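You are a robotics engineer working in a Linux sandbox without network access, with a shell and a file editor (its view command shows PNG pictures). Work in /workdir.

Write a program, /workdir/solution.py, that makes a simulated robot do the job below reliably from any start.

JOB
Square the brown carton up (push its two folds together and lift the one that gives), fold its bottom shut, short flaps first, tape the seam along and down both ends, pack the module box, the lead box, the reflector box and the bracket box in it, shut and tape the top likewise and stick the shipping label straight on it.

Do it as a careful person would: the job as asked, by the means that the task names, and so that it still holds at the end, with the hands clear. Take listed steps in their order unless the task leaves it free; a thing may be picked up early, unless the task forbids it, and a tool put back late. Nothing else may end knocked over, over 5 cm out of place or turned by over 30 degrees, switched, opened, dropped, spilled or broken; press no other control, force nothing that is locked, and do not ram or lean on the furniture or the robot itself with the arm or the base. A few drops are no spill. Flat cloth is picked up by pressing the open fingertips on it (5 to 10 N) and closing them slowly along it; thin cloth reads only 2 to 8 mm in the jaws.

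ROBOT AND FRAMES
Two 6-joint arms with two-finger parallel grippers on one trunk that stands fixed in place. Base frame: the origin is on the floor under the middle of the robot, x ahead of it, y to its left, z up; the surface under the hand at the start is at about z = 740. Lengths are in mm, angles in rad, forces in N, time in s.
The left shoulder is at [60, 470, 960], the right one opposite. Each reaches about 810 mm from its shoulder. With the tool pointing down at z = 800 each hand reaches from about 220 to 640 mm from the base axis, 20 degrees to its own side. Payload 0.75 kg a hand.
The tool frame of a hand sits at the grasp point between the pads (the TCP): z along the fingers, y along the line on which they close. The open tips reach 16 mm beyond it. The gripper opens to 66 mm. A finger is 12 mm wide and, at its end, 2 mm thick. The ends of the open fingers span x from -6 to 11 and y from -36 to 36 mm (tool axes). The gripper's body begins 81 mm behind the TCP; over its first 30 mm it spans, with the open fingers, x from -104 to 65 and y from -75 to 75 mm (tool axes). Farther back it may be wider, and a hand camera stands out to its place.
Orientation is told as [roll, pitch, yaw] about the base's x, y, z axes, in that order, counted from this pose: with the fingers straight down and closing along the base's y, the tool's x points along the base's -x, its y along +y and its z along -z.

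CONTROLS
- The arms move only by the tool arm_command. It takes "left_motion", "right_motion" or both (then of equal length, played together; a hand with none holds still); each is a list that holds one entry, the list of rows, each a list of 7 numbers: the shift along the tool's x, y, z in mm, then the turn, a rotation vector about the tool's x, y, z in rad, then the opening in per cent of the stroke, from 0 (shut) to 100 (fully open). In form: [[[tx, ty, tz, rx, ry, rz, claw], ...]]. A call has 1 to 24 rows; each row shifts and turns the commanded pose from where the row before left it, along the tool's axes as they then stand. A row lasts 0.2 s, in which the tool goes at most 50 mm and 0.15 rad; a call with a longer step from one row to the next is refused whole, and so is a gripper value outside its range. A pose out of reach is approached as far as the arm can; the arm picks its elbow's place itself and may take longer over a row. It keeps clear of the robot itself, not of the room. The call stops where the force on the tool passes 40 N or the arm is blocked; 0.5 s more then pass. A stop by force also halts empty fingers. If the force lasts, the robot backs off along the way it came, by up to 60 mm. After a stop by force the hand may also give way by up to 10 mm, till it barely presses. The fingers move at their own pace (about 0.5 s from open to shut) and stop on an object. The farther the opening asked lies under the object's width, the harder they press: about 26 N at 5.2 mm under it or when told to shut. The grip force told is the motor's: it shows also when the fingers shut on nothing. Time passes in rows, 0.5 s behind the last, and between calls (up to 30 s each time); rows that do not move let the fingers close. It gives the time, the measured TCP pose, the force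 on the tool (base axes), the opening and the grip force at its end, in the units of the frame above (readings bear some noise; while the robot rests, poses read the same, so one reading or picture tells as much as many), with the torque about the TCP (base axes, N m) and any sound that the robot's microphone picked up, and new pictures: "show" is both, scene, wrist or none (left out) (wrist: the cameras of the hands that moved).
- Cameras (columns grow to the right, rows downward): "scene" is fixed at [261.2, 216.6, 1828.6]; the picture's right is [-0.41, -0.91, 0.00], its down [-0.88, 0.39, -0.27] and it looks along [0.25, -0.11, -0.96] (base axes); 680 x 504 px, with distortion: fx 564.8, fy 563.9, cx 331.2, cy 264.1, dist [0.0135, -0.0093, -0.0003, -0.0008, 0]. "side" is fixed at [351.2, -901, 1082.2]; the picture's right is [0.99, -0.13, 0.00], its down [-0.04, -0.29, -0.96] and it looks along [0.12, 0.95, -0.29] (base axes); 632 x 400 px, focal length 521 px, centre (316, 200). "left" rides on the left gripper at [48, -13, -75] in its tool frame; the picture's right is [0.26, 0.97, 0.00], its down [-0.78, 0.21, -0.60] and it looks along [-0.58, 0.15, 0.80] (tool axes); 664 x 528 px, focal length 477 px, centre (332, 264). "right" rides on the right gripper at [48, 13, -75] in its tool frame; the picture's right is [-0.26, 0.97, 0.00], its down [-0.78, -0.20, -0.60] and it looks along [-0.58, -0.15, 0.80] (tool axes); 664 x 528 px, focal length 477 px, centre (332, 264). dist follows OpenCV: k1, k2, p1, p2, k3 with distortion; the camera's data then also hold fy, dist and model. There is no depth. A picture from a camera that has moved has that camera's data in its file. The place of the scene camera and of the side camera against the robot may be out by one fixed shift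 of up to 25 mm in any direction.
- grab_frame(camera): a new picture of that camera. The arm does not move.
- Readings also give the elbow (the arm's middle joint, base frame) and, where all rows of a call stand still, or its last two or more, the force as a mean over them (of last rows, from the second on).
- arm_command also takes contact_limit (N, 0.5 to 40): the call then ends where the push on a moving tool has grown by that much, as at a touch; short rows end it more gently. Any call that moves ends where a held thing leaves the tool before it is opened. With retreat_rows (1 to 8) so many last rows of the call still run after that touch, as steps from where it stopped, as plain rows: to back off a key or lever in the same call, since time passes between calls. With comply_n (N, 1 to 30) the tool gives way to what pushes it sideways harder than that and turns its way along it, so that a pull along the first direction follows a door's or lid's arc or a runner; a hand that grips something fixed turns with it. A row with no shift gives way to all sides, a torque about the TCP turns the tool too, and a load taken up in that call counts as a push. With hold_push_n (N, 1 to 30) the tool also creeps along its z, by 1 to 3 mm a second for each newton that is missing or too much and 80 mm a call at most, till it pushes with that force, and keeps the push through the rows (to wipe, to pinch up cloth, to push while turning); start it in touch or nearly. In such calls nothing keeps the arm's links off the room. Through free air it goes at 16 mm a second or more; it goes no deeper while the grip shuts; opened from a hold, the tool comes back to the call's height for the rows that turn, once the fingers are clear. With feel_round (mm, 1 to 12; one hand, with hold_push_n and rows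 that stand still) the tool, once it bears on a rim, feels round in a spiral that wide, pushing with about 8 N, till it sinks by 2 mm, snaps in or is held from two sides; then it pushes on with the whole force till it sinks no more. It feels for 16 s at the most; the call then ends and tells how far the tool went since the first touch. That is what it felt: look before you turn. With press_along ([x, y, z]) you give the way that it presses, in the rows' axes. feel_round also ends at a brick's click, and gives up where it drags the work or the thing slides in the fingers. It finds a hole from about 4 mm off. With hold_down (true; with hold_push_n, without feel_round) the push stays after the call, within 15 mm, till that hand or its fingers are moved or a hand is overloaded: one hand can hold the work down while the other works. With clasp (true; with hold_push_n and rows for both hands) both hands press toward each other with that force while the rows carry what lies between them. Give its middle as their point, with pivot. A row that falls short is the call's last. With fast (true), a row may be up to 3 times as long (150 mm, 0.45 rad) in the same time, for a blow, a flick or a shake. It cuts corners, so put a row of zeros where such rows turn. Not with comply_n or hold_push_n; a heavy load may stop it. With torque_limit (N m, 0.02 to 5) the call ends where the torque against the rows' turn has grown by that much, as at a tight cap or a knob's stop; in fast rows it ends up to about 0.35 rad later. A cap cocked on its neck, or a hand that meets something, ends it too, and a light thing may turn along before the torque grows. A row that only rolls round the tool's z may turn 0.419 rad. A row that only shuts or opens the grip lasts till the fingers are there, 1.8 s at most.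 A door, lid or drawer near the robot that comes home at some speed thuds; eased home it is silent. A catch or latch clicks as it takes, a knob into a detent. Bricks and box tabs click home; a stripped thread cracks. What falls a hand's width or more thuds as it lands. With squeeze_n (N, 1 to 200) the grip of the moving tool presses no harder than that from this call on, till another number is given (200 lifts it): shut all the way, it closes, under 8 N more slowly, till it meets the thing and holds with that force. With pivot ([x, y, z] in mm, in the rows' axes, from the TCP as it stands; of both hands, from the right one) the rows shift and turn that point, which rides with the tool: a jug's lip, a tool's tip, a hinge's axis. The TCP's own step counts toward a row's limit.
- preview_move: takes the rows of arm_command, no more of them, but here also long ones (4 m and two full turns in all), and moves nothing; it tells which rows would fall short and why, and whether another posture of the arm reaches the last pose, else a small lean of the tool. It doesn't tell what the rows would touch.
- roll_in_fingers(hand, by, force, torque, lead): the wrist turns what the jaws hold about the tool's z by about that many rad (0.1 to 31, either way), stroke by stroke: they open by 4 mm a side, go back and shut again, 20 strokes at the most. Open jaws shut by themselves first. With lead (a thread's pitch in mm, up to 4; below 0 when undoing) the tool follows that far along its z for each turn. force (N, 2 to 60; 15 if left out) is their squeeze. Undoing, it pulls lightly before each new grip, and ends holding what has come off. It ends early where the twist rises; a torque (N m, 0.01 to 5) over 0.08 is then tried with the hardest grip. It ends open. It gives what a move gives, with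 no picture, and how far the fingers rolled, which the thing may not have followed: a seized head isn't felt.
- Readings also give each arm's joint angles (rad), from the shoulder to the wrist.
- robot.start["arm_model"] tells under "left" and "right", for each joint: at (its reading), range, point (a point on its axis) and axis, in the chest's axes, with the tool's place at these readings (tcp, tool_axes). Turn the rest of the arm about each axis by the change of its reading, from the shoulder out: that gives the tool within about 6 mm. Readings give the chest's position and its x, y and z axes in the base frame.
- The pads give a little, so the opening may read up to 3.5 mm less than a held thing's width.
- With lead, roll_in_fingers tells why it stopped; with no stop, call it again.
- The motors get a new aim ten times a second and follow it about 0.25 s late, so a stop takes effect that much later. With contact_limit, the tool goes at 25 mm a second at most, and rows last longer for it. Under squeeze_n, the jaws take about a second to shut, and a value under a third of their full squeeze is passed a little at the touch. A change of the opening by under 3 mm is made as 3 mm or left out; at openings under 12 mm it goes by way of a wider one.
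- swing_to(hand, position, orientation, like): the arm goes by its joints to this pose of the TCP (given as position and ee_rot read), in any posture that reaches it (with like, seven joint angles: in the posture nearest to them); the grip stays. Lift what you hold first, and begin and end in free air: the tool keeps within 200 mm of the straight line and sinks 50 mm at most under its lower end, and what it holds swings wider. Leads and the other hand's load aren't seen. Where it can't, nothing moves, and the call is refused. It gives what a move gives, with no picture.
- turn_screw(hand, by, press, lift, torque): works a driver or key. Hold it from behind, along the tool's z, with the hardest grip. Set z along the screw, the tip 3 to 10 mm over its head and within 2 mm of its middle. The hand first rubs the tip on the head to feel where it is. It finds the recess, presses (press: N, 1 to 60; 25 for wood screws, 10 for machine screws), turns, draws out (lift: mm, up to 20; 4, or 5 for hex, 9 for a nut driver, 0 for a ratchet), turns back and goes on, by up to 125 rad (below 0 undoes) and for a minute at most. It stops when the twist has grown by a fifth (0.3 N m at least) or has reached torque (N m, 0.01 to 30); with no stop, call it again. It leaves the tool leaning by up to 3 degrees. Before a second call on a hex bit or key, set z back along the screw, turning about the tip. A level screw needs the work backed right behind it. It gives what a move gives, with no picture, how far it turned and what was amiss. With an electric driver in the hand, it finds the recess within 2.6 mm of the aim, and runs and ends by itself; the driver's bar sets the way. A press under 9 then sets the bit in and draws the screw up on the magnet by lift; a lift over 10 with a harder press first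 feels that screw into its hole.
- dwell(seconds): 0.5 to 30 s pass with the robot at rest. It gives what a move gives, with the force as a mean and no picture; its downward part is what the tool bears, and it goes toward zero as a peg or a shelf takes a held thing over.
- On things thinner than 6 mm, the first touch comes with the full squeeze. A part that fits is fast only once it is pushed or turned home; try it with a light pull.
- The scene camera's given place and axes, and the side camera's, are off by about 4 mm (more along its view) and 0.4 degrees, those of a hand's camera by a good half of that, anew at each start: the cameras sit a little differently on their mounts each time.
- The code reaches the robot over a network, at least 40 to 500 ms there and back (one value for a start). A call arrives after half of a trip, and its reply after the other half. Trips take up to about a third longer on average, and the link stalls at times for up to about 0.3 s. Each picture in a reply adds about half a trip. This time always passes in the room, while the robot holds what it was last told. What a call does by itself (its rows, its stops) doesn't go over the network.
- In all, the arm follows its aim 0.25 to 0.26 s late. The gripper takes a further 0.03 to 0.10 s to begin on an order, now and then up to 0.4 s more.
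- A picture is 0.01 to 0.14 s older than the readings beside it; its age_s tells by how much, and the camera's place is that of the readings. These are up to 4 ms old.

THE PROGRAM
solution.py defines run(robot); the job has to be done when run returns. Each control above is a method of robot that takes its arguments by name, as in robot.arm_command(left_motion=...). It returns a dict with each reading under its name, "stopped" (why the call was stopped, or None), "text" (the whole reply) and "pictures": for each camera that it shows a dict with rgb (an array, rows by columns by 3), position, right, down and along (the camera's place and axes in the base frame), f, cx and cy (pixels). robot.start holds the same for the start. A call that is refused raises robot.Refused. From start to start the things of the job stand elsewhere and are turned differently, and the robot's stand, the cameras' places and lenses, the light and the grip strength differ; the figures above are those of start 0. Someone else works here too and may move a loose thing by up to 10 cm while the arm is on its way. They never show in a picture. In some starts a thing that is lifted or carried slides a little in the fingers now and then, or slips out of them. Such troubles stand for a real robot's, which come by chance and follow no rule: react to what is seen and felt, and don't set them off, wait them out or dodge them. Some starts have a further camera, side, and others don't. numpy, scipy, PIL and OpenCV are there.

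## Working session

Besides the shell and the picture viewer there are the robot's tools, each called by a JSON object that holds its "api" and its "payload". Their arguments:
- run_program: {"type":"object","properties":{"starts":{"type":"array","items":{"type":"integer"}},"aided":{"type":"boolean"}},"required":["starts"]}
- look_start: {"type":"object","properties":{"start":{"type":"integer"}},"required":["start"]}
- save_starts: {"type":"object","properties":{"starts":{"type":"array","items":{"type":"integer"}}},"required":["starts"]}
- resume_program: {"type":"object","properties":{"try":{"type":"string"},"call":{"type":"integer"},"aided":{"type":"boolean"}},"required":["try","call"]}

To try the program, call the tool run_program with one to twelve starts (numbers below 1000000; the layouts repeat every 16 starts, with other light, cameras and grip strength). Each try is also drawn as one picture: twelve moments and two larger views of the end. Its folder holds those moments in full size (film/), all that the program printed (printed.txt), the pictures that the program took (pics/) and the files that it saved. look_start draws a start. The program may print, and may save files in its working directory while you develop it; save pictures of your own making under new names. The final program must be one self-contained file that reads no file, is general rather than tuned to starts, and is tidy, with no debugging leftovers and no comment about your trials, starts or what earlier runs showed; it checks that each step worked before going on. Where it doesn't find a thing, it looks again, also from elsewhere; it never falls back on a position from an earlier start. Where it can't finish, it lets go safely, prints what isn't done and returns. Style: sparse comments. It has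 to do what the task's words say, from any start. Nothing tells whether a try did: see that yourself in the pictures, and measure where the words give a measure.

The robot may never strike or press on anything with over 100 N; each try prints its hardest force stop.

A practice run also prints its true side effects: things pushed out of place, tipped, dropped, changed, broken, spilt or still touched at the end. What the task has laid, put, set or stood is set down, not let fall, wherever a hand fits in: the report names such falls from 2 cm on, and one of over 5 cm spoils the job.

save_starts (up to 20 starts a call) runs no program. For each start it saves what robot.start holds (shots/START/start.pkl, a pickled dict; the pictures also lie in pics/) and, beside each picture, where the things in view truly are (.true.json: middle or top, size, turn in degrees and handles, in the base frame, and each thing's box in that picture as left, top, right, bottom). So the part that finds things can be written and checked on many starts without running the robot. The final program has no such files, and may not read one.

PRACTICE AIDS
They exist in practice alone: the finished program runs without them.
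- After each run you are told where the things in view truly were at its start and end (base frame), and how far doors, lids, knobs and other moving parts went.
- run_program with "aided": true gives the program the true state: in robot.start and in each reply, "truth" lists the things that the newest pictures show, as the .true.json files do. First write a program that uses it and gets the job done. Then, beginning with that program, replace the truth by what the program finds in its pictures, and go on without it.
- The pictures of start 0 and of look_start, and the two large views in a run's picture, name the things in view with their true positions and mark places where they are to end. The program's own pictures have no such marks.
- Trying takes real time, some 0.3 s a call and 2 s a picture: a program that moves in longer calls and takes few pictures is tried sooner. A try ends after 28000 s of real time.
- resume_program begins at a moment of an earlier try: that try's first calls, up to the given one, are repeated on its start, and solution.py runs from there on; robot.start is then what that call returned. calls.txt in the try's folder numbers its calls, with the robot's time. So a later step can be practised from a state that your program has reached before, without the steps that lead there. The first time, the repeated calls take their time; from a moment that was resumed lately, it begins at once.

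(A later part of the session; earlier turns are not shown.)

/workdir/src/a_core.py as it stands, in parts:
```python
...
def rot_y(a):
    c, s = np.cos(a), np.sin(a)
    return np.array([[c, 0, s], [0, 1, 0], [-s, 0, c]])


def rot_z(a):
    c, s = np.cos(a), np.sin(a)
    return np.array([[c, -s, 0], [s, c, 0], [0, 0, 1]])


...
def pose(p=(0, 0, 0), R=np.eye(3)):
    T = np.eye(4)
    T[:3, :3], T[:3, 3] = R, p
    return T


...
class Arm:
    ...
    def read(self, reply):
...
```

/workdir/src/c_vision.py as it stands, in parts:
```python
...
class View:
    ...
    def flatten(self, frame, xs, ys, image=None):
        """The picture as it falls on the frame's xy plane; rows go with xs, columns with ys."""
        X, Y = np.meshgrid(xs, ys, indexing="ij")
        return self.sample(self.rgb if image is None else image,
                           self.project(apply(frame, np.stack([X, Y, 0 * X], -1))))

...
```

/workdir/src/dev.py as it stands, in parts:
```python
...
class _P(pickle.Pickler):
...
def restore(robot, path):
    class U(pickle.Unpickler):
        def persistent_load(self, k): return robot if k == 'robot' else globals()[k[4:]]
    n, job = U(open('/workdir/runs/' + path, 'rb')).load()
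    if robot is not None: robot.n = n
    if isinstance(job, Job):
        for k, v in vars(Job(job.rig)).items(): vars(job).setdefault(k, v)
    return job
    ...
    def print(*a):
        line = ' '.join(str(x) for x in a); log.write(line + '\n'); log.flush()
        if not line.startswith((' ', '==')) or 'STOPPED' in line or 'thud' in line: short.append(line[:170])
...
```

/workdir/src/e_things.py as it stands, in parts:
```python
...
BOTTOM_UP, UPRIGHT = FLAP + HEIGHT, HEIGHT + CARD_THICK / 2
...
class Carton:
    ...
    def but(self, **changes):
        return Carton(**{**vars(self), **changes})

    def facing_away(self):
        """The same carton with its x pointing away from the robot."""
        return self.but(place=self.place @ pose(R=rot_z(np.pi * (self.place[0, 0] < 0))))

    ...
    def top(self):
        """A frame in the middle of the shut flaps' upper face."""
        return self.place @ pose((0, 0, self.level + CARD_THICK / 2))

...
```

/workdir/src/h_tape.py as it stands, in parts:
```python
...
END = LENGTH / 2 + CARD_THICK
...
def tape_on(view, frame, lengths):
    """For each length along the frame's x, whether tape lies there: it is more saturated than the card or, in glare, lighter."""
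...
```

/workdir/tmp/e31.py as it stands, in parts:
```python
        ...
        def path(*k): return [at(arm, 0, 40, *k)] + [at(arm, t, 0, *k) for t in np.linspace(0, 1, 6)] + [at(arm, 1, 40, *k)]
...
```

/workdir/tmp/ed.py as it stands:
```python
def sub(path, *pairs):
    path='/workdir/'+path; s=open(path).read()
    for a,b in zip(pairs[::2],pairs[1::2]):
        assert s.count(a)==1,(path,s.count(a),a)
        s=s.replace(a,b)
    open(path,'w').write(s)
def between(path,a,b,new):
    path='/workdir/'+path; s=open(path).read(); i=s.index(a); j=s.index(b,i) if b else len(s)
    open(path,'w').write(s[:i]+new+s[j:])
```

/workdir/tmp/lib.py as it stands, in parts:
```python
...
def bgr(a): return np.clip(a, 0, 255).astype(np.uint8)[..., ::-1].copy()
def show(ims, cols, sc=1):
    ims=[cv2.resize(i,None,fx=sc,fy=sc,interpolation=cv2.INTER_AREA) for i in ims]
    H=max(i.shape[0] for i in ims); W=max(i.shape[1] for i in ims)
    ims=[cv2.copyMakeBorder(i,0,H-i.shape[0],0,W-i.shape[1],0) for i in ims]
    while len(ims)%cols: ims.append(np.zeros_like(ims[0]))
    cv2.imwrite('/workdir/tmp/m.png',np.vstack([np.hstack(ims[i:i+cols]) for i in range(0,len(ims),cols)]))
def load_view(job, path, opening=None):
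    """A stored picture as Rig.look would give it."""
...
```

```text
truly, at the start (base frame, mm): brown carton middle [475.0, 155.0, 742.0], turned -90.0 degrees; module box middle [365.0, 415.0, 758.0], turned -88.0 degrees; brown carton inside top [430.0, 155.0, 818.0], turned -90.0 degrees; lead box middle [509.0, 433.0, 755.0], turned -116.0 degrees; reflector box middle [497.0, 560.0, 751.0], turned -174.0 degrees; bracket box middle [362.0, -408.0, 756.0], turned 43.0 degrees; shipping label middle [605.0, 370.0, 815.0], turned -90.0 degrees; brown carton back bottom flap middle [386.0, 5.0, 751.0], turned to 0.0 degrees (shut 90.0, open 0.0); brown carton right bottom flap middle [390.0, -30.0, 744.0], turned to -0.0 degrees (shut 90.0, open 0.0); brown carton back wall middle [475.0, 5.0, 751.0], turned to 178.0 degrees (shut 90.0, open 0.0); brown carton front bottom flap middle [386.0, 155.0, 742.0], turned to 0.0 degrees (shut 90.0, open 0.0); brown carton left bottom flap middle [390.0, 190.0, 748.0], turned to 0.0 degrees (shut 90.0, open 0.0); brown carton back top flap middle [564.0, 5.0, 751.0], turned to 0.0 degrees (shut 90.0, open 0.0); brown carton left wall middle [475.0, 190.0, 748.0], turned to 2.0 degrees (shut 90.0, open 0.0); red tape gun middle [504.0, -210.0, 769.0], turned 0.0 degrees; brown carton front top flap middle [564.0, 155.0, 742.0], turned to 0.0 degrees (shut 90.0, open 0.0)
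truly, at the end (base frame, mm): brown carton middle [360.0, -99.0, 792.0], turned 148.0 degrees; module box middle [365.0, 415.0, 758.0], turned -88.0 degrees; brown carton inside top [401.0, -34.0, 748.0], turned 148.0 degrees; lead box middle [509.0, 433.0, 755.0], turned -116.0 degrees; reflector box middle [497.0, 560.0, 751.0], turned -174.0 degrees; bracket box middle [362.0, -408.0, 756.0], turned 43.0 degrees; shipping label middle [605.0, 370.0, 815.0], turned -90.0 degrees
truly, parts that move: brown carton back bottom flap turns from 90 (shut) to 0 (open) degrees: 0 at the start, -6.6 to 90.3 on the way, 89.9 at the end; brown carton right bottom flap turns from 90 (shut) to 0 (open) degrees: -0 at the start, -0 to 141.7 on the way, 89.8 at the end; brown carton back wall turns from 90 (shut) to 0 (open) degrees: 178 at the start, 54.1 to 178 on the way, 91.6 at the end; brown carton front bottom flap turns from 90 (shut) to 0 (open) degrees: 0 at the start, -0.4 to 90.3 on the way, 90.1 at the end; brown carton left bottom flap turns from 90 (shut) to 0 (open) degrees: 0 at the start, 0 to 141.4 on the way, 89.8 at the end; brown carton back top flap turns from 90 (shut) to 0 (open) degrees: 0 at the start, -0.8 to 6.4 on the way, 1.4 at the end; brown carton left wall turns from 90 (shut) to 0 (open) degrees: 2 at the start, 2 to 125.9 on the way, 88.4 at the end; brown carton front top flap turns from 90 (shut) to 0 (open) degrees: 0 at the start, -0.3 to 6.6 on the way, 0.3 at the end
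turn over: the carton is not turned over
turn over: the carton is not turned over
turn over: the carton is not turned over
GAVE UP Failed('the carton is not turned over') ['turn_over:2159', 'check:22']
end [390] | true [([360.0, -99.0, 792.0], 148.0, 90)]

start 66: the program ran to its end; ended at 1874 s after 804 calls; force stops 0; side effects: none; picture: runs/116_start66/film.png
truly, at the start (base frame, mm): brown carton middle [434.0, 128.0, 742.0], turned -108.0 degrees; module box middle [380.0, 539.0, 758.0], turned 88.0 degrees; brown carton inside top [391.0, 141.0, 818.0], turned -108.0 degrees; lead box middle [351.0, 355.0, 755.0], turned -70.0 degrees; reflector box middle [652.0, 462.0, 751.0], turned 18.0 degrees; bracket box middle [300.0, -324.0, 756.0], turned 22.0 degrees; shipping label middle [594.0, 327.0, 815.0], turned -119.0 degrees; brown carton back bottom flap middle [304.0, 12.0, 751.0], turned to 0.0 degrees (shut 90.0, open 0.0); brown carton back wall middle [388.0, -15.0, 751.0], turned to 178.0 degrees (shut 90.0, open 0.0); brown carton front bottom flap middle [349.0, 155.0, 742.0], turned to 0.0 degrees (shut 90.0, open 0.0); brown carton left bottom flap middle [364.0, 187.0, 748.0], turned to 0.0 degrees (shut 90.0, open 0.0); brown carton back top flap middle [473.0, -42.0, 751.0], turned to 0.0 degrees (shut 90.0, open 0.0); brown carton left wall middle [445.0, 161.0, 748.0], turned to 2.0 degrees (shut 90.0, open 0.0); label feeder middle [617.0, 314.0, 777.0], turned -119.0 degrees; brown carton front top flap middle [519.0, 101.0, 742.0], turned to 0.0 degrees (shut 90.0, open 0.0); brown carton left top flap middle [526.0, 136.0, 748.0], turned to 0.0 degrees (shut 90.0, open 0.0)
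truly, at the end (base frame, mm): brown carton middle [347.0, -66.0, 792.0], turned 140.0 degrees; module box middle [424.0, 29.0, 765.0], turned -40.0 degrees; brown carton inside top [397.0, -7.0, 748.0], turned 140.0 degrees; lead box middle [375.0, -31.0, 758.0], turned -130.0 degrees; reflector box middle [376.0, -30.0, 784.0], turned -130.0 degrees; bracket box middle [378.0, -28.0, 811.0], turned -130.0 degrees; shipping label middle [419.0, 15.0, 845.0], turned -130.0 degrees
truly, parts that move: brown carton back bottom flap turns from 90 (shut) to 0 (open) degrees: 0 at the start, -7.9 to 90.3 on the way, 90 at the end; brown carton back wall turns from 90 (shut) to 0 (open) degrees: 178 at the start, 54.2 to 178 on the way, 90.2 at the end; brown carton front bottom flap turns from 90 (shut) to 0 (open) degrees: 0 at the start, -0.3 to 90.3 on the way, 90 at the end; brown carton left bottom flap turns from 90 (shut) to 0 (open) degrees: 0 at the start, 0 to 137.7 on the way, 89.7 at the end; brown carton back top flap turns from 90 (shut) to 0 (open) degrees: 0 at the start, -98.7 to 90.3 on the way, 90.3 at the end; brown carton left wall turns from 90 (shut) to 0 (open) degrees: 2 at the start, 2 to 125.8 on the way, 89.8 at the end; brown carton front top flap turns from 90 (shut) to 0 (open) degrees: 0 at the start, -101 to 90.3 on the way, 90.1 at the end; brown carton left top flap turns from 90 (shut) to 0 (open) degrees: 0 at the start, 0 to 136.8 on the way, 90 at the end

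start 67: the program ran to its end; ended at 1134 s after 423 calls; force stops 1, the hardest at 54 N; side effects: none; picture: runs/116_start67/film.png
truly, at the start (base frame, mm): brown carton middle [389.0, 115.0, 742.0], turned -110.0 degrees; module box middle [260.0, 458.0, 758.0], turned 68.0 degrees; brown carton inside top [347.0, 130.0, 818.0], turned -110.0 degrees; lead box middle [380.0, 381.0, 755.0], turned -32.0 degrees; reflector box middle [376.0, 489.0, 751.0], turned -90.0 degrees; bracket box middle [369.0, -329.0, 756.0], turned 10.0 degrees; shipping label middle [555.0, 377.0, 815.0], turned -107.0 degrees; brown carton back bottom flap middle [255.0, 4.0, 751.0], turned to 0.0 degrees (shut 90.0, open 0.0); brown carton back wall middle [339.0, -26.0, 751.0], turned to 178.0 degrees (shut 90.0, open 0.0); brown carton right bottom flap middle [247.0, -31.0, 744.0], turned to -0.0 degrees (shut 90.0, open 0.0); brown carton back top flap middle [423.0, -56.0, 751.0], turned to 0.0 degrees (shut 90.0, open 0.0); brown carton front bottom flap middle [306.0, 145.0, 742.0], turned to 0.0 degrees (shut 90.0, open 0.0); brown carton left bottom flap middle [321.0, 177.0, 748.0], turned to 0.0 degrees (shut 90.0, open 0.0); brown carton left wall middle [401.0, 148.0, 748.0], turned to 2.0 degrees (shut 90.0, open 0.0); brown carton front top flap middle [473.0, 85.0, 742.0], turned to 0.0 degrees (shut 90.0, open 0.0); brown carton left top flap middle [481.0, 119.0, 748.0], turned to 0.0 degrees (shut 90.0, open 0.0)
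truly, at the end (base frame, mm): brown carton middle [454.0, -58.0, 792.0], turned 168.0 degrees; module box middle [260.0, 458.0, 758.0], turned 68.0 degrees; brown carton inside top [470.0, 17.0, 748.0], turned 168.0 degrees; lead box middle [380.0, 381.0, 755.0], turned -32.0 degrees; reflector box middle [376.0, 489.0, 751.0], turned -90.0 degrees; bracket box middle [369.0, -329.0, 756.0], turned 10.0 degrees; shipping label middle [555.0, 377.0, 815.0], turned -107.0 degrees
truly, parts that move: brown carton back bottom flap turns from 90 (shut) to 0 (open) degrees: 0 at the start, -7.9 to 90.3 on the way, 90 at the end; brown carton back wall turns from 90 (shut) to 0 (open) degrees: 178 at the start, 57 to 178 on the way, 91.7 at the end; brown carton right bottom flap turns from 90 (shut) to 0 (open) degrees: -0 at the start, -0 to 139.9 on the way, 89.8 at the end; brown carton back top flap turns from 90 (shut) to 0 (open) degrees: 0 at the start, -0.4 to 7.3 on the way, 1.4 at the end; brown carton front bottom flap turns from 90 (shut) to 0 (open) degrees: 0 at the start, -0.9 to 90.3 on the way, 90.1 at the end; brown carton left bottom flap turns from 90 (shut) to 0 (open) degrees: 0 at the start, 0 to 141.3 on the way, 89.8 at the end; brown carton left wall turns from 90 (shut) to 0 (open) degrees: 2 at the start, 2 to 123 on the way, 88.3 at the end; brown carton front top flap turns from 90 (shut) to 0 (open) degrees: 0 at the start, -1 to 25.9 on the way, 12.1 at the end
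turn over: the carton is not turned over
   #368 arm_command: stopped in row 10 (right hand): the force on the tool passed its limit at 54 N (the readings are from after the stop); the commanded pose is now the 
turn over: stopped in row 10 (right hand): the force on the tool passed its limit at 54 N (the readings are from after the stop); the commanded pose is now the measured o
turn over: the right hand finds no way to get there
GAVE UP Failed('the right hand finds no way to get there') ['turn_over:2152', 'arrange:2119', '<lambda>:2152', 'plan_flip:2145', 'cheapest:530', 'cheapest:523', 'plan:213
end [423] | true [([454.0, -58.0, 792.0], 168.0, 90)]

start 68: the program ran to its end; ended at 1004 s after 402 calls; force stops 0; side effects: none; picture: runs/116_start68/film.png
truly, at the start (base frame, mm): brown carton middle [475.0, 105.0, 742.0], turned -90.0 degrees; module box middle [410.0, 472.0, 758.0], turned 82.0 degrees; brown carton inside top [430.0, 105.0, 818.0], turned -90.0 degrees; lead box middle [669.0, 140.0, 755.0], turned 77.0 degrees; reflector box middle [529.0, 462.0, 751.0], turned 18.0 degrees; bracket box middle [380.0, -439.0, 756.0], turned 107.0 degrees; shipping label middle [605.0, 320.0, 815.0], turned -90.0 degrees; brown carton back bottom flap middle [386.0, -45.0, 751.0], turned to 0.0 degrees (shut 90.0, open 0.0); brown carton back wall middle [475.0, -45.0, 751.0], turned to 178.0 degrees (shut 90.0, open 0.0); brown carton front bottom flap middle [386.0, 105.0, 742.0], turned to 0.0 degrees (shut 90.0, open 0.0); brown carton left bottom flap middle [390.0, 140.0, 748.0], turned to 0.0 degrees (shut 90.0, open 0.0); brown carton left wall middle [475.0, 140.0, 748.0], turned to 2.0 degrees (shut 90.0, open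 0.0); brown carton back top flap middle [564.0, -45.0, 751.0], turned to 0.0 degrees (shut 90.0, open 0.0); label feeder middle [631.0, 320.0, 777.0], turned -90.0 degrees; brown carton front top flap middle [564.0, 105.0, 742.0], turned to 0.0 degrees (shut 90.0, open 0.0); brown carton left top flap middle [560.0, 140.0, 748.0], turned to 0.0 degrees (shut 90.0, open 0.0)
truly, at the end (base frame, mm): brown carton middle [378.0, -36.0, 792.0], turned 171.0 degrees; module box middle [410.0, 472.0, 758.0], turned 82.0 degrees; brown carton inside top [390.0, 40.0, 748.0], turned 171.0 degrees; lead box middle [669.0, 140.0, 755.0], turned 77.0 degrees; reflector box middle [529.0, 462.0, 751.0], turned 18.0 degrees; bracket box middle [380.0, -439.0, 756.0], turned 107.0 degrees; shipping label middle [605.0, 320.0, 815.0], turned -90.0 degrees
truly, parts that move: brown carton back bottom flap turns from 90 (shut) to 0 (open) degrees: 0 at the start, -8 to 90.3 on the way, 89.9 at the end; brown carton back wall turns from 90 (shut) to 0 (open) degrees: 178 at the start, 56.3 to 178 on the way, 92.6 at the end; brown carton front bottom flap turns from 90 (shut) to 0 (open) degrees: 0 at the start, -1.6 to 90.3 on the way, 90.1 at the end; brown carton left bottom flap turns from 90 (shut) to 0 (open) degrees: 0 at the start, 0 to 139.8 on the way, 89.8 at the end; brown carton left wall turns from 90 (shut) to 0 (open) degrees: 2 at the start, 2 to 123.7 on the way, 87.4 at the end; brown carton back top flap turns from 90 (shut) to 0 (open) degrees: 0 at the start, -0.5 to 7.3 on the way, 1.4 at the end; brown carton front top flap turns from 90 (shut) to 0 (open) degrees: 0 at the start, -1.1 to 6.6 on the way, 1.4 at the end; brown carton left top flap turns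 from 90 (shut) to 0 (open) degrees: 0 at the start, -0.9 to 0 on the way, -0.5 at the end
turn over: the carton is not turned over
turn over: the carton is not turned over
turn over: the carton is not turned over
GAVE UP Failed('the carton is not turned over') ['turn_over:2159', 'check:22']
end [402] | true [([378.0, -36.0, 792.0], 171.0, 90)]

start 69: the program ran to its end; ended at 165 s after 111 calls; force stops 0; side effects: wp lead is still touched; picture: runs/116_start69/film.png
truly, at the start (base frame, mm): brown carton middle [397.0, 156.0, 742.0], turned -86.0 degrees; module box middle [350.0, 440.0, 758.0], turned -79.0 degrees; brown carton inside top [352.0, 153.0, 818.0], turned -86.0 degrees; lead box middle [591.0, 152.0, 755.0], turned 21.0 degrees; reflector box middle [460.0, 347.0, 751.0], turned 139.0 degrees; bracket box middle [334.0, -355.0, 756.0], turned 131.0 degrees; shipping label middle [569.0, 412.0, 815.0], turned -98.0 degrees; brown carton back bottom flap middle [318.0, 1.0, 751.0], turned to 0.0 degrees (shut 90.0, open 0.0); brown carton back wall middle [407.0, 7.0, 751.0], turned to 178.0 degrees (shut 90.0, open 0.0); brown carton front bottom flap middle [308.0, 151.0, 742.0], turned to 0.0 degrees (shut 90.0, open 0.0); brown carton left bottom flap middle [310.0, 186.0, 748.0], turned to 0.0 degrees (shut 90.0, open 0.0); brown carton back top flap middle [495.0, 13.0, 751.0], turned to 0.0 degrees (shut 90.0, open 0.0); brown carton left wall middle [395.0, 191.0, 748.0], turned to 2.0 degrees (shut 90.0, open 0.0); brown carton front top flap middle [485.0, 162.0, 742.0], turned to 0.0 degrees (shut 90.0, open 0.0); brown carton left top flap middle [479.0, 197.0, 748.0], turned to 0.0 degrees (shut 90.0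, open 0.0); red tape gun middle [492.0, -162.0, 769.0], turned 10.0 degrees
truly, at the end (base frame, mm): brown carton middle [397.0, 156.0, 742.0], turned -86.0 degrees; module box middle [350.0, 440.0, 758.0], turned -79.0 degrees; brown carton inside top [352.0, 153.0, 818.0], turned -86.0 degrees; lead box middle [326.0, 284.0, 852.0], turned -176.0 degrees; reflector box middle [460.0, 347.0, 751.0], turned 139.0 degrees; bracket box middle [334.0, -355.0, 756.0], turned 131.0 degrees; shipping label middle [569.0, 412.0, 815.0], turned -98.0 degrees; brown carton right wall middle [409.0, -29.0, 744.0], turned to 2.0 degrees (shut 90.0, open 0.0); red tape gun middle [492.0, -162.0, 769.0], turned 10.0 degrees; brown carton right bottom flap middle [324.0, -34.0, 744.0], turned to -0.0 degrees (shut 90.0, open 0.0); brown carton left bottom flap middle [310.0, 186.0, 748.0], turned to 0.0 degrees (shut 90.0, open 0.0); brown carton left wall middle [395.0, 191.0, 748.0], turned to 2.0 degrees (shut 90.0, open 0.0); brown carton back wall middle [407.0, 7.0, 751.0], turned to 178.0 degrees (shut 90.0, open 0.0); brown carton back bottom flap middle [318.0, 1.0, 751.0], turned to 0.0 degrees (shut 90.0, open 0.0); brown carton front bottom flap middle [308.0, 151.0, 742.0], turned to 0.0 degrees (shut 90.0, open 0.0); brown carton back top flap middle [495.0, 12.0, 751.0], turned to 0.0 degrees (shut 90.0, open 0.0)
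truly, parts that move: brown carton back bottom flap turns from 90 (shut) to 0 (open) degrees: 0 at the start, 0 to 0 on the way, 0 at the end; brown carton back wall turns from 90 (shut) to 0 (open) degrees: 178 at the start, 178 to 178 on the way, 178 at the end; brown carton front bottom flap turns from 90 (shut) to 0 (open) degrees: 0 at the start, 0 to 0 on the way, 0 at the end; brown carton left bottom flap turns from 90 (shut) to 0 (open) degrees: 0 at the start, 0 to 0 on the way, 0 at the end; brown carton back top flap turns from 90 (shut) to 0 (open) degrees: 0 at the start, 0 to 0 on the way, 0 at the end; brown carton left wall turns from 90 (shut) to 0 (open) degrees: 2 at the start, 2 to 2 on the way, 2 at the end; brown carton front top flap turns from 90 (shut) to 0 (open) degrees: 0 at the start, 0 to 0 on the way, 0 at the end; brown carton left top flap turns from 90 (shut) to 0 (open) degrees: 0 at the start, 0 to 0 on the way, 0 at the end
open flat: the left arm has come to another posture
open flat: a fingertip has not come down on the table
open flat: a fingertip has not come down on the table
GAVE UP Failed('a fingertip has not come down on the table') ['open_flat:1792', 'slide_flat:1706', 'feel_table:1592', 'check:22']
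end [108] | true [402.  81. 747.] az -86 axis [100   7   0] th 2

start 71: the program ran to its end; ended at 1053 s after 432 calls; force stops 0; side effects: none; picture: runs/116_start71/film.png
truly, at the start (base frame, mm): brown carton middle [390.0, 10.0, 742.0], turned -75.0 degrees; module box middle [347.0, 305.0, 758.0], turned -90.0 degrees; brown carton inside top [347.0, -2.0, 818.0], turned -75.0 degrees; lead box middle [455.0, 212.0, 755.0], turned -175.0 degrees; reflector box middle [412.0, 449.0, 751.0], turned 27.0 degrees; bracket box middle [306.0, -480.0, 756.0], turned -87.0 degrees; shipping label middle [574.0, 325.0, 815.0], turned -119.0 degrees; brown carton left bottom flap middle [298.0, 21.0, 748.0], turned to 0.0 degrees (shut 90.0, open 0.0); brown carton front bottom flap middle [304.0, -13.0, 742.0], turned to 0.0 degrees (shut 90.0, open 0.0); brown carton back bottom flap middle [344.0, -158.0, 751.0], turned to 0.0 degrees (shut 90.0, open 0.0); brown carton left wall middle [380.0, 44.0, 748.0], turned to 2.0 degrees (shut 90.0, open 0.0); brown carton back wall middle [429.0, -135.0, 751.0], turned to 178.0 degrees (shut 90.0, open 0.0); brown carton left top flap middle [462.0, 66.0, 748.0], turned to 0.0 degrees (shut 90.0, open 0.0); brown carton right wall middle [439.0, -169.0, 744.0], turned to 2.0 degrees (shut 90.0, open 0.0); brown carton front top flap middle [475.0, 34.0, 742.0], turned to 0.0 degrees (shut 90.0, open 0.0); label feeder middle [596.0, 312.0, 777.0], turned -119.0 degrees
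truly, at the end (base frame, mm): brown carton middle [402.0, -37.0, 792.0], turned 172.0 degrees; module box middle [347.0, 305.0, 758.0], turned -90.0 degrees; brown carton inside top [413.0, 39.0, 748.0], turned 172.0 degrees; lead box middle [455.0, 212.0, 755.0], turned -175.0 degrees; reflector box middle [412.0, 449.0, 751.0], turned 27.0 degrees; bracket box middle [306.0, -480.0, 756.0], turned -87.0 degrees; shipping label middle [574.0, 325.0, 815.0], turned -119.0 degrees
truly, parts that move: brown carton left bottom flap turns from 90 (shut) to 0 (open) degrees: 0 at the start, 0 to 141 on the way, 89.8 at the end; brown carton front bottom flap turns from 90 (shut) to 0 (open) degrees: 0 at the start, -1.2 to 90.3 on the way, 90.1 at the end; brown carton back bottom flap turns from 90 (shut) to 0 (open) degrees: 0 at the start, -8.1 to 90.3 on the way, 89.9 at the end; brown carton left wall turns from 90 (shut) to 0 (open) degrees: 2 at the start, 2 to 123.6 on the way, 87.4 at the end; brown carton back wall turns from 90 (shut) to 0 (open) degrees: 178 at the start, 56.4 to 178 on the way, 92.6 at the end; brown carton left top flap turns from 90 (shut) to 0 (open) degrees: 0 at the start, 0 to 0 on the way, 0 at the end; brown carton right wall turns from 90 (shut) to 0 (open) degrees: 2 at the start, 2 to 123.6 on the way, 87.4 at the end; brown carton front top flap turns from 90 (shut) to 0 (open) degrees: 0 at the start, -1.6 to 7 on the way, 1.3 at the end
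calibrate: the left camera saw too little of the carton
turn over: the carton is not turned over
turn over: the carton is not turned over
turn over: the carton is not turned over
GAVE UP Failed('the carton is not turned over') ['turn_over:2159', 'check:22']
end [432] | true [([402.0, -37.0, 792.0], 172.0, 90)]
```

```bash
cd /workdir; cat tmp/lib.py; cat tmp/a4.py; ls runs/116_start59/pics | tail -8; tail -5 runs/116_start59/calls.txt | cut -c1-200; echo; cut -c1-230 runs/116_start60/log.txt | tail -25; echo; cut -c1-230 runs/116_start69/log.txt; echo; head -8 runs/116_start71/log.txt | cut -c1-200
```

```text
import glob
for _f in sorted(glob.glob('/workdir/src/[a-z]_*.py')) + ['/workdir/src/dev.py']: exec(compile(open(_f).read(), _f, 'exec'))
def bgr(a): return np.clip(a, 0, 255).astype(np.uint8)[..., ::-1].copy()
def show(ims, cols, sc=1):
    ims=[cv2.resize(i,None,fx=sc,fy=sc,interpolation=cv2.INTER_AREA) for i in ims]
    H=max(i.shape[0] for i in ims); W=max(i.shape[1] for i in ims)
    ims=[cv2.copyMakeBorder(i,0,H-i.shape[0],0,W-i.shape[1],0) for i in ims]
    while len(ims)%cols: ims.append(np.zeros_like(ims[0]))
    cv2.imwrite('/workdir/tmp/m.png',np.vstack([np.hstack(ims[i:i+cols]) for i in range(0,len(ims),cols)]))
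def load_view(job, path, opening=None):
    """A stored picture as Rig.look would give it."""
    from PIL import Image
    path = path if path.startswith('/') else '/workdir/runs/' + path
    pic = json.load(open(path[:-4] + '.json')); pic['rgb'] = np.asarray(Image.open(path).convert('RGB'))
    name = path[:-4].split('_')[-1]; arm = dict(left=job.rig.left, right=job.rig.right).get(name)
    old = Rig.call; Rig.call = lambda *a, **k: dict(pictures={name: pic})
    try: v = job.rig.look(arm)
    finally: Rig.call = old
    if opening is not None: v.opening = opening
    return v
def overlay(view, solids, mask=None, hidden=None, colour=(0, 255, 0)):
    im = bgr(view.rgb)
    if hidden is not None: im[hidden] = im[hidden] // 2 + (60, 0, 0)
    if mask is not None: cv2.drawContours(im, cv2.findContours(np.uint8(mask), cv2.RETR_LIST, cv2.CHAIN_APPROX_NONE)[0], -1, (0, 0, 255), 1)
    cv2.drawContours(im, cv2.findContours(np.uint8(view.shade(solids)), cv2.RETR_LIST, cv2.CHAIN_APPROX_NONE)[0], -1, colour, 1)
    return im
exec(open('/workdir/tmp/lib.py').read())
job=restore(None,'112_start53/ck_failed.pkl')
ims=[]
for p in ('381_scene','382_scene','463_scene','544_scene'):
    v=load_view(job,f'112_start53/pics/{p}.png')
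    c=job.sight_carton(v,[job.carton.but(long=f) for f in (50.,90.)],('long',))
    c2=job.sight_carton(v,[job.carton.but(long=90.)])
    print(p,_told(c),_told(c2),tape_on(v,c.top(),np.arange(-102.0,103,3)).mean(),tape_on(v,c2.top(),np.arange(-102.0,103,3)).mean())
    sat=v.flatten(c2.top(),np.arange(-102.,103,20),np.arange(-60,61,10.),v.colours()[1]); 
    if p=='382_scene': print((sat*100).round()); print(v.flatten(c2.top(),np.arange(-102.,103,20),np.arange(-60,61,10.),v.rgb[...,0]-v.rgb[...,1]).round())
    u=v.project(c.top()[None,:3,3])[0].astype(int)
    mask = cv2.GaussianBlur(v.warmth(), (0, 0), 0.7) > 0.052
    ims.append(overlay(v,c.seen(),mask)[u[1]-110:u[1]+110,u[0]-110:u[0]+110])
show(ims,4,1.8)
477_scene.json
477_scene.png
478_scene.json
478_scene.png
479_scene.json
479_scene.png
480_side.json
480_side.png
438 982.8 s swing_to
439 983.0 s grab_frame
440 983.4 s grab_frame
441 983.6 s grab_frame
442 983.7 s grab_frame

== ck_00_calibrate: call 55 t 79 cpu 4
  survey [57] [429.  96.] az 20 lying th 2 short 0 long 0 | true [([428.0, 97.0, 742.0], -71.0, 0)] tape gun [ 556.2 -261.6  -21. ] label [637.8 295.3  11.1] module box [381.8 318.3 -80.5] lead box [487.  361.3 -13.3] reflector bo
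== ck_01_take_stock: call 57 t 79 cpu 5
  survey [58] [429.  96.] az 20 lying th 2 short 0 long 0 | true [([428.0, 97.0, 742.0], -71.0, 0)]
  survey [59] [429.  96.] az 20 lying th 2 short 0 long 0 | true [([428.0, 97.0, 742.0], -71.0, 0)]
  glance [68] | true [453.  26. 746.] az -71 axis [94 33  0] th 2 
  glance [92] | true [468.   8. 746.] az -89 axis [100   1   0] th 2 
open flat: the fold has not given
    misses left [-1.4 -0.8  0.5] F [0.8, 1.3, -5.8] w 0.0 right [1.4 1.  2.1] F [0.9, 0.9, -4.8] w 66.0
  survey [121] [469.  82.] az 1 lying th 5 short 0 long 0 | true [([468.0, 83.0, 742.0], -89.0, 0)]
  glance [133] | true [469.   9. 751.] az -89 axis [100   1   0] th 6 
open flat: the fold has not given
    misses left [-2.2  0.4  0.8] F [-0.5, 1.6, -4.1] w 0.0 right [ 1.3 -0.2  1.5] F [-0.2, 0.7, -4.8] w 66.0
  survey [162] [468.  83.] az 1 lying th 7 short 0 long 0 | true [([468.0, 84.0, 742.0], -89.0, 0)]
  glance [174] | true [468.  10. 753.] az -89 axis [100   1   0] th 7 
open flat: the fold has not given
    misses left [-2.2  0.   0.1] F [-0.7, 0.4, -5.1] w 0.0 right [3.7 0.8 1.1] F [0.5, -0.2, -4.4] w 66.0
GAVE UP Failed('the fold has not given') ['open_flat:1793', 'lift_fold:1780']
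== ck_failed: call 195 t 316 cpu 12
end [197] | true [469.  10. 753.] az -89 axis [100   1   0] th 7 

== ck_00_calibrate: call 55 t 78 cpu 4
  survey [57] [392. 153.] az 3 lying th 2 short 0 long 0 | true [([397.0, 156.0, 742.0], -86.0, 0)] tape gun [ 485.6 -164.7    9.3] label [564.6 406.9  -8.5] module box [348.4 436.2 -79.4] lead box [586.6 147.5  20.1] reflector bo
== ck_01_take_stock: call 57 t 78 cpu 5
  survey [58] [392. 153.] az 3 lying th 2 short 0 long 0 | true [([397.0, 156.0, 742.0], -86.0, 0)]
  survey [59] [392. 153.] az 3 lying th 2 short 0 long 0 | true [([397.0, 156.0, 742.0], -86.0, 0)]
   #69 swing_to REFUSED it found no way there; nothing moved
   #70 swing_to REFUSED it found no way there; nothing moved
   #71 arm_command: left hand out of reach, approached as far as the arm can: row 4 (row 4: the arm can't take that pose from this posture; short by 9.0 mm and 0.052 rad)
open flat: the left arm has come to another posture
    misses left [0. 0. 0.] F [7.6, 0.6, -6.7] w 54.2 right [-3.1  1.8 -1. ] F [2.8, -2.0, 2.2] w 66.0
  survey [72] [392. 153.] az 3 lying th 2 short 0 long 0 | true [397. 164. 808.] az 79 axis [ 97 -22  -5] th 90 
  survey [73] [392. 153.] az 3 lying th 2 short 0 long 0 | true [397. 164. 808.] az 79 axis [ 97 -22  -5] th 90 
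   #74 swing_to REFUSED it found no way there; nothing moved
  glance [82] | true [402.  81. 747.] az -86 axis [100   7   0] th 2 
open flat: a fingertip has not come down on the table
    misses left [ 7.3 -1.6  8.6] F [-2.7, 3.6, 22.3] w 54.2 right [-3.1  1.2  3.4] F [-6.3, -7.6, 18.0] w 0.0
  survey [93] [393. 152.] az 4 lying th 1 short 0 long 0 | true [402.  81. 747.] az -86 axis [100   7   0] th 2 
  survey [94] [392. 152.] az 3 lying th 2 short 0 long 0 | true [402.  81. 747.] az -86 axis [100   7   0] th 2 
  glance [99] | true [402.  81. 747.] az -86 axis [100   7   0] th 2 
open flat: a fingertip has not come down on the table
    misses left [ 0.6 -1.3  7. ] F [-4.2, 2.5, 22.6] w 54.4 right [-2.5  0.3  3.4] F [-6.8, -8.7, 19.4] w 0.0
GAVE UP Failed('a fingertip has not come down on the table') ['open_flat:1792', 'slide_flat:1706', 'feel_table:1592', 'check:22']
== ck_failed: call 106 t 164 cpu 13
end [108] | true [402.  81. 747.] az -86 axis [100   7   0] th 2 

calibrate: the left camera saw too little of the carton
    misses left [-0.7  1.  -0.8] F [6.4, -3.8, -1.0] w 66.0 right [-2.5  0.6 -0.2] F [0.6, -1.5, 0.1] w 66.0
== ck_00_calibrate: call 81 t 121 cpu 5
  survey [83] [389.   6.] az 15 lying th 2 short 0 long 0 | true [([390.0, 10.0, 742.0], -75.0, 0)] tape gun [ 485.3 -304.1   -8.5] label [573.5 319.4 -29.1] module box [348.2 300.9  89.5] lead box [4
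== ck_01_take_stock: call 83 t 121 cpu 6
  survey [84] [389.   6.] az 15 lying th 2 short 0 long 0 | true [([390.0, 10.0, 742.0], -75.0, 0)]
  survey [85] [389.   6.] az 15 lying th 2 short 0 long 0 | true [([390.0, 10.0, 742.0], -75.0, 0)]
  glance [93] | true [409. -62. 746.] az -75 axis [96 26  0] th 2 
```

```bash
cd /workdir && cat >> tmp/lib.py <<'E'
def pictures_of(run):
    """(call number, path, camera) of every picture that a try took."""
    calls = [int(l.split()[0]) for l in open(f'/workdir/runs/{run}/calls.txt') if 'grab_frame' in l and l[0].isdigit()]
    pics = sorted((p for p in glob.glob(f'/workdir/runs/{run}/pics/*.png') if not os.path.basename(p).startswith('000')), key=lambda p: int(os.path.basename(p).split('_')[0]))
    return [(n, p, p[:-4].split('_')[-1]) for n, p in zip(calls, pics)], len(calls) - len(pics)
def ck_call(path):
    class U(pickle.Unpickler):
        def persistent_load(self, k): return None if k == 'robot' else globals()[k[4:]]
    return U(open('/workdir/runs/' + path, 'rb')).load()[0]
E
head -5 runs/116_start59/calls.txt; cat > tmp/a1.py <<'E'
exec(open('/workdir/tmp/lib.py').read())
data=[]
for run in sorted(os.listdir('runs')):
    if run[:3] not in ('106','109','112','116','094'): continue
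    P,d=pictures_of(run)
    for ck,lab in (('ck_07_tape_seam',1),('ck_17_tape_seam',1),('ck_08_turn_over',0),('ck_failed',-1)):
        if not os.path.exists(f'runs/{run}/{ck}.pkl'): continue
        if lab<0 and not (run in ('116_start59','116_start65','116_start68','116_start71','112_start53')): continue
        try: job=restore(None,f'{run}/{ck}.pkl'); n=ck_call(f'{run}/{ck}.pkl')
        except Exception as e: print(run,e); continue
        p=[p for k,p,c in P if k<=n and c=='scene'][-1]
        if lab<0: lab=int('53' in run)
        v=load_view(job,p); T=job.carton.top() if lab or 'failed' in ck else job.carton.but(level=BOTTOM_UP).top()
        im=v.flatten(T,np.arange(-120.,121),np.arange(-85.,86)); data.append((run,ck,lab,im,d))
pickle.dump(data,open('tmp/tape_data.pkl','wb'))
print(len(data),[sum(d[2]==k for d in data) for k in (0,1)],set(d[4] for d in data))
show([bgr(d[3]) for d in sorted(data,key=lambda d:d[2])],18,0.55)
E
python3 tmp/a1.py
```

```text
1 2.0 s swing_to
2 4.8 s swing_to
3 4.9 s grab_frame
4 7.8 s swing_to
5 8.9 s dwell
111 [41, 70] {0}
```

View /workdir/tmp/m.png

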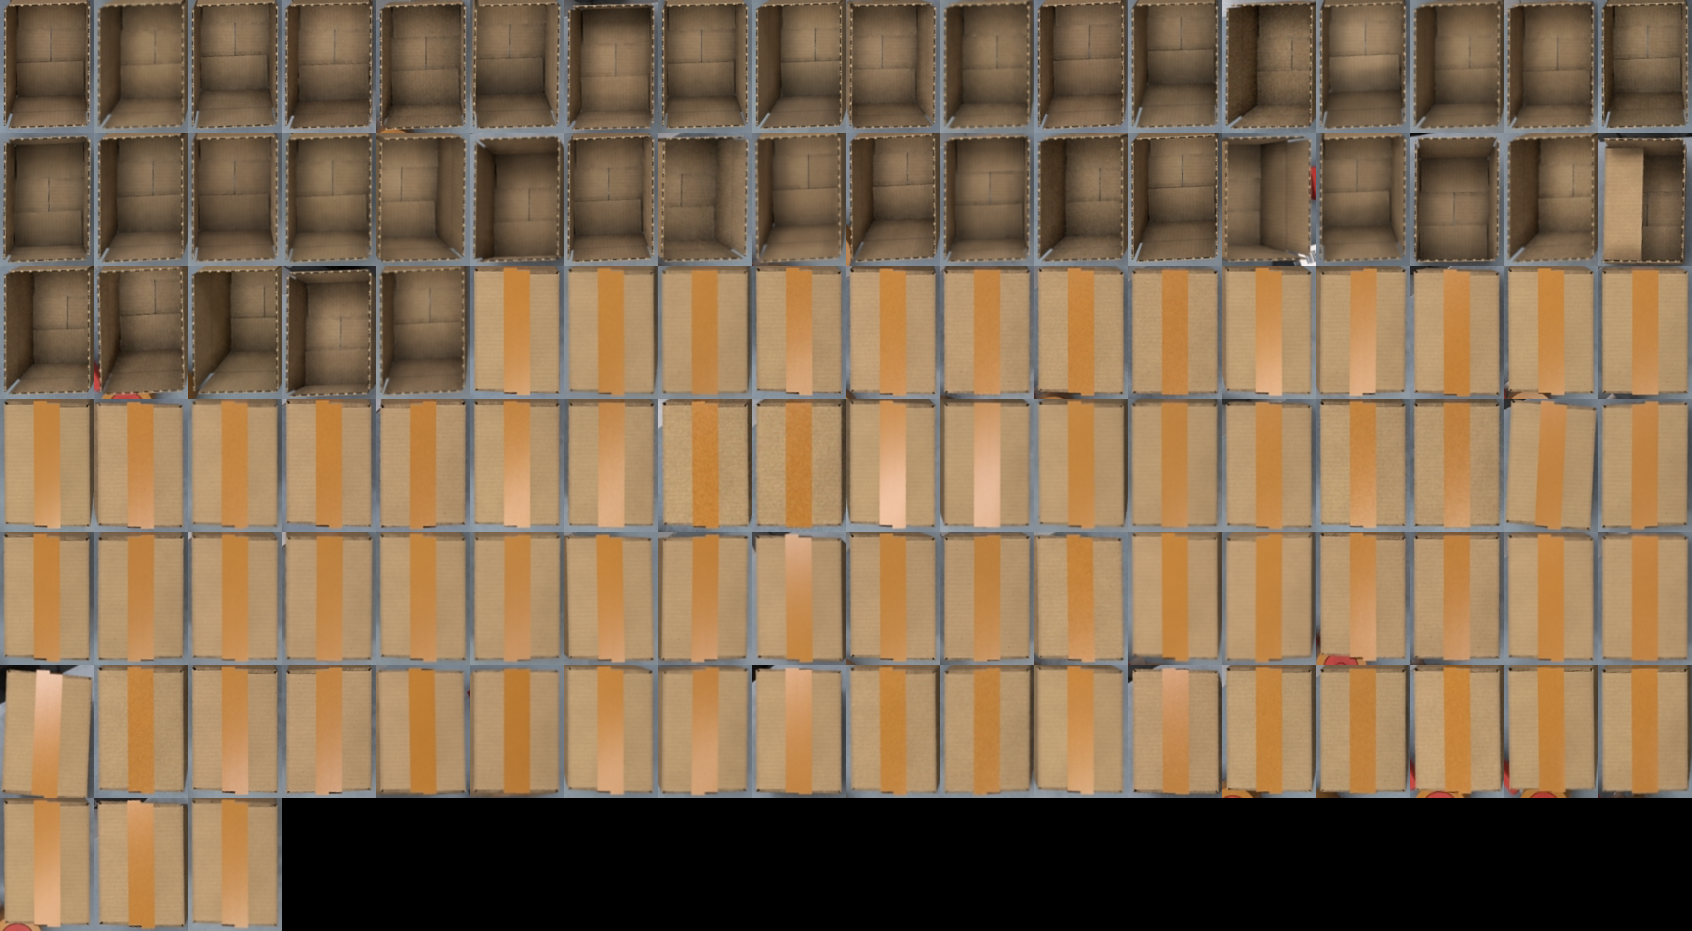

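```bash
cd /workdir && cat > tmp/a2.py <<'E'
import pickle, numpy as np
np.set_printoptions(precision=2, suppress=True, linewidth=200)
data=pickle.load(open('tmp/tape_data.pkl','rb'))
ys=np.arange(-85,86); rows=slice(18,223,3)
def parts(f):
    f=f[rows]; return np.median(f[:,np.abs(ys)<=9],1), np.median(f[:,(ys>43)&(ys<59)],1), np.median(f[:,(ys<-43)&(ys>-59)],1)
feats=dict(RG=lambda i:i[...,0]-i[...,1], RGoverG=lambda i:(i[...,0]-i[...,1])/i[...,1], hue=lambda i:(i[...,0]-i[...,1])/(i[...,0]-i[...,2]), sat=lambda i:(i[...,0]-i[...,2])/i[...,0], R=lambda i:i[...,0])
for n,f in feats.items():
    out={0:[],1:[]}
    for run,ck,lab,im,_ in data:
        s,a,b=parts(f(im)); r=s/np.median(np.r_[a,b])
        out[lab].append(np.percentile(r,8 if lab else 50))
    print(n,'open (median) top',np.sort(out[0])[-6:],'taped (p8) low',np.sort(out[1])[:8])
out={0:[],1:[]}
for run,ck,lab,im,_ in data:
    s,a,b=parts(im[...,0]); out[lab].append(np.median(s))
print(np.sort(out[0])[-6:],np.sort(out[1])[:6])
out={0:[],1:[]}
for run,ck,lab,im,_ in data:
    s,a,b=parts(im[...,0]-im[...,1]); out[lab].append(np.median(s))
print(np.sort(out[0])[-6:],np.sort(out[1])[:6])
out={0:[],1:[]}
for run,ck,lab,im,_ in data:
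    F=[]
    for n,t in (('hue',1.12),('sat',1.22)):
        s,a,b=parts(feats[n](im)); F.append(s/np.median(np.r_[a,b])/t)
    out[lab].append(np.percentile(np.max(F,0),8 if lab else 50))
print('hue|sat',np.sort(out[0])[-6:],np.sort(out[1])[:6])
E
python3 tmp/a2.py
```

```text
RG open (median) top [1.39 1.39 1.39 1.41 1.48 1.49] taped (p8) low [1.27 1.4  1.4  1.5  1.5  1.52 1.53 1.55]
RGoverG open (median) top [1.   1.   1.01 1.01 1.02 1.13] taped (p8) low [1.02 1.11 1.13 1.33 1.33 1.36 1.37 1.4 ]
hue open (median) top [1.   1.01 1.01 1.01 1.01 1.01] taped (p8) low [1.02 1.02 1.03 1.03 1.03 1.03 1.04 1.04]
sat open (median) top [1.   1.   1.   1.   1.01 1.08] taped (p8) low [0.77 0.83 0.84 1.04 1.04 1.04 1.05 1.07]
R open (median) top [1.49 1.5  1.5  1.53 1.55 1.68] taped (p8) low [1.02 1.03 1.03 1.03 1.03 1.03 1.03 1.04]
[126.06 127.5  129.82 131.26 131.51 133.19] [183.29 187.24 188.56 189.19 189.26 189.38]
[23.2  23.2  23.53 23.73 23.86 24.66] [45.41 48.77 50.34 53.   53.46 53.94]
hue|sat [0.9  0.9  0.9  0.9  0.91 0.91] [1.01 1.04 1.04 1.04 1.04 1.05]/workdir/tmp/a2.py:7: RuntimeWarning: divide by zero encountered in divide
  feats=dict(RG=lambda i:i[...,0]-i[...,1], RGoverG=lambda i:(i[...,0]-i[...,1])/i[...,1], hue=lambda i:(i[...,0]-i[...,1])/(i[...,0]-i[...,2]), sat=lambda i:(i[...,0]-i[...,2])/i[...,0], R=lambda i:i[...,0])
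```

```bash
cd /workdir && cat > tmp/e1.py <<'E'
exec(open('/workdir/tmp/ed.py').read())
between('src/h_tape.py', 'def tape_on(', 'def seam_taped', '''def tape_on(view, frame, lengths):
    """For each length along the frame's x, whether tape lies there: it is more saturated than the card or, in glare, redder."""
    found, (red, green, blue) = [], view.rgb.transpose(2, 0, 1)
    for image, times in (((red - blue) / (red + 1), 1.16), ((red - green) / np.maximum(red - blue, 1), 1.08)):
        strip, beside = (np.median(view.flatten(frame, lengths, ys, image), axis=1)
                         for ys in (np.arange(-9.0, 10, 2), np.r_[-58:-43:2.0, 44:59:2.0]))
        found.append(strip > times * np.median(beside))
    return np.any(found, axis=0)


''')
E
python3 tmp/e1.py; cat > tmp/a1.py <<'E'
exec(open('/workdir/tmp/lib.py').read())
np.set_printoptions(precision=2)
res={0:[],1:[],2:[],3:[]}; ims=[]
for run in sorted(os.listdir('runs')):
    if run[:3] not in ('106','109','112','116','094'): continue
    P,d=pictures_of(run)
    for ck,lab in (('ck_07_tape_seam',1),('ck_17_tape_seam',1),('ck_08_turn_over',0),('ck_failed',-1)):
        if not os.path.exists(f'runs/{run}/{ck}.pkl'): continue
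        if lab<0 and not (run in ('116_start59','116_start65','116_start68','116_start71','112_start53')): continue
        job=restore(None,f'{run}/{ck}.pkl'); n=ck_call(f'{run}/{ck}.pkl')
        p=[p for k,p,c in P if k<=n and c=='scene'][-1]
        if lab<0: lab=int('53' in run)
        v=load_view(job,p); T=job.carton.top() if lab or 'failed' in ck else job.carton.but(level=BOTTOM_UP).top()
        res[lab].append(tape_on(v,T,np.arange(-102.0,103,3)).mean())
        if 'tape' in ck:
            top=job.carton.facing_away().top()
            for side,end in (('left',top@pose(R=rot_z(np.pi))),('right',top)):
                v=load_view(job,[p for k,p,c in P if k<=n and c==side][-1]); down=end@pose((END,0,0),rot_y(np.pi/2))
                r=tape_on(v,down,np.arange(8.0,33,2)).mean(); res[2].append(r)
                res[3].append(tape_on(v,down,np.arange(75.0,95,2)).mean())
                ims.append(bgr(v.flatten(down,np.arange(-10.,105),np.arange(-80.,81))))
                if r<1: print(run,ck,side,r)
for k,v in res.items(): print(k,len(v),np.sort(v)[:8],np.sort(v)[-8:])
show(ims,14,0.7)
E
python3 tmp/a1.py
```

```text
0 41 [0. 0. 0. 0. 0. 0. 0. 0.] [0.01 0.01 0.01 0.01 0.04 0.07 0.07 0.14]
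1 70 [1. 1. 1. 1. 1. 1. 1. 1.] [1. 1. 1. 1. 1. 1. 1. 1.]
2 138 [1. 1. 1. 1. 1. 1. 1. 1.] [1. 1. 1. 1. 1. 1. 1. 1.]
3 138 [0. 0. 0. 0. 0. 0. 0. 0.] [1. 1. 1. 1. 1. 1. 1. 1.]
```

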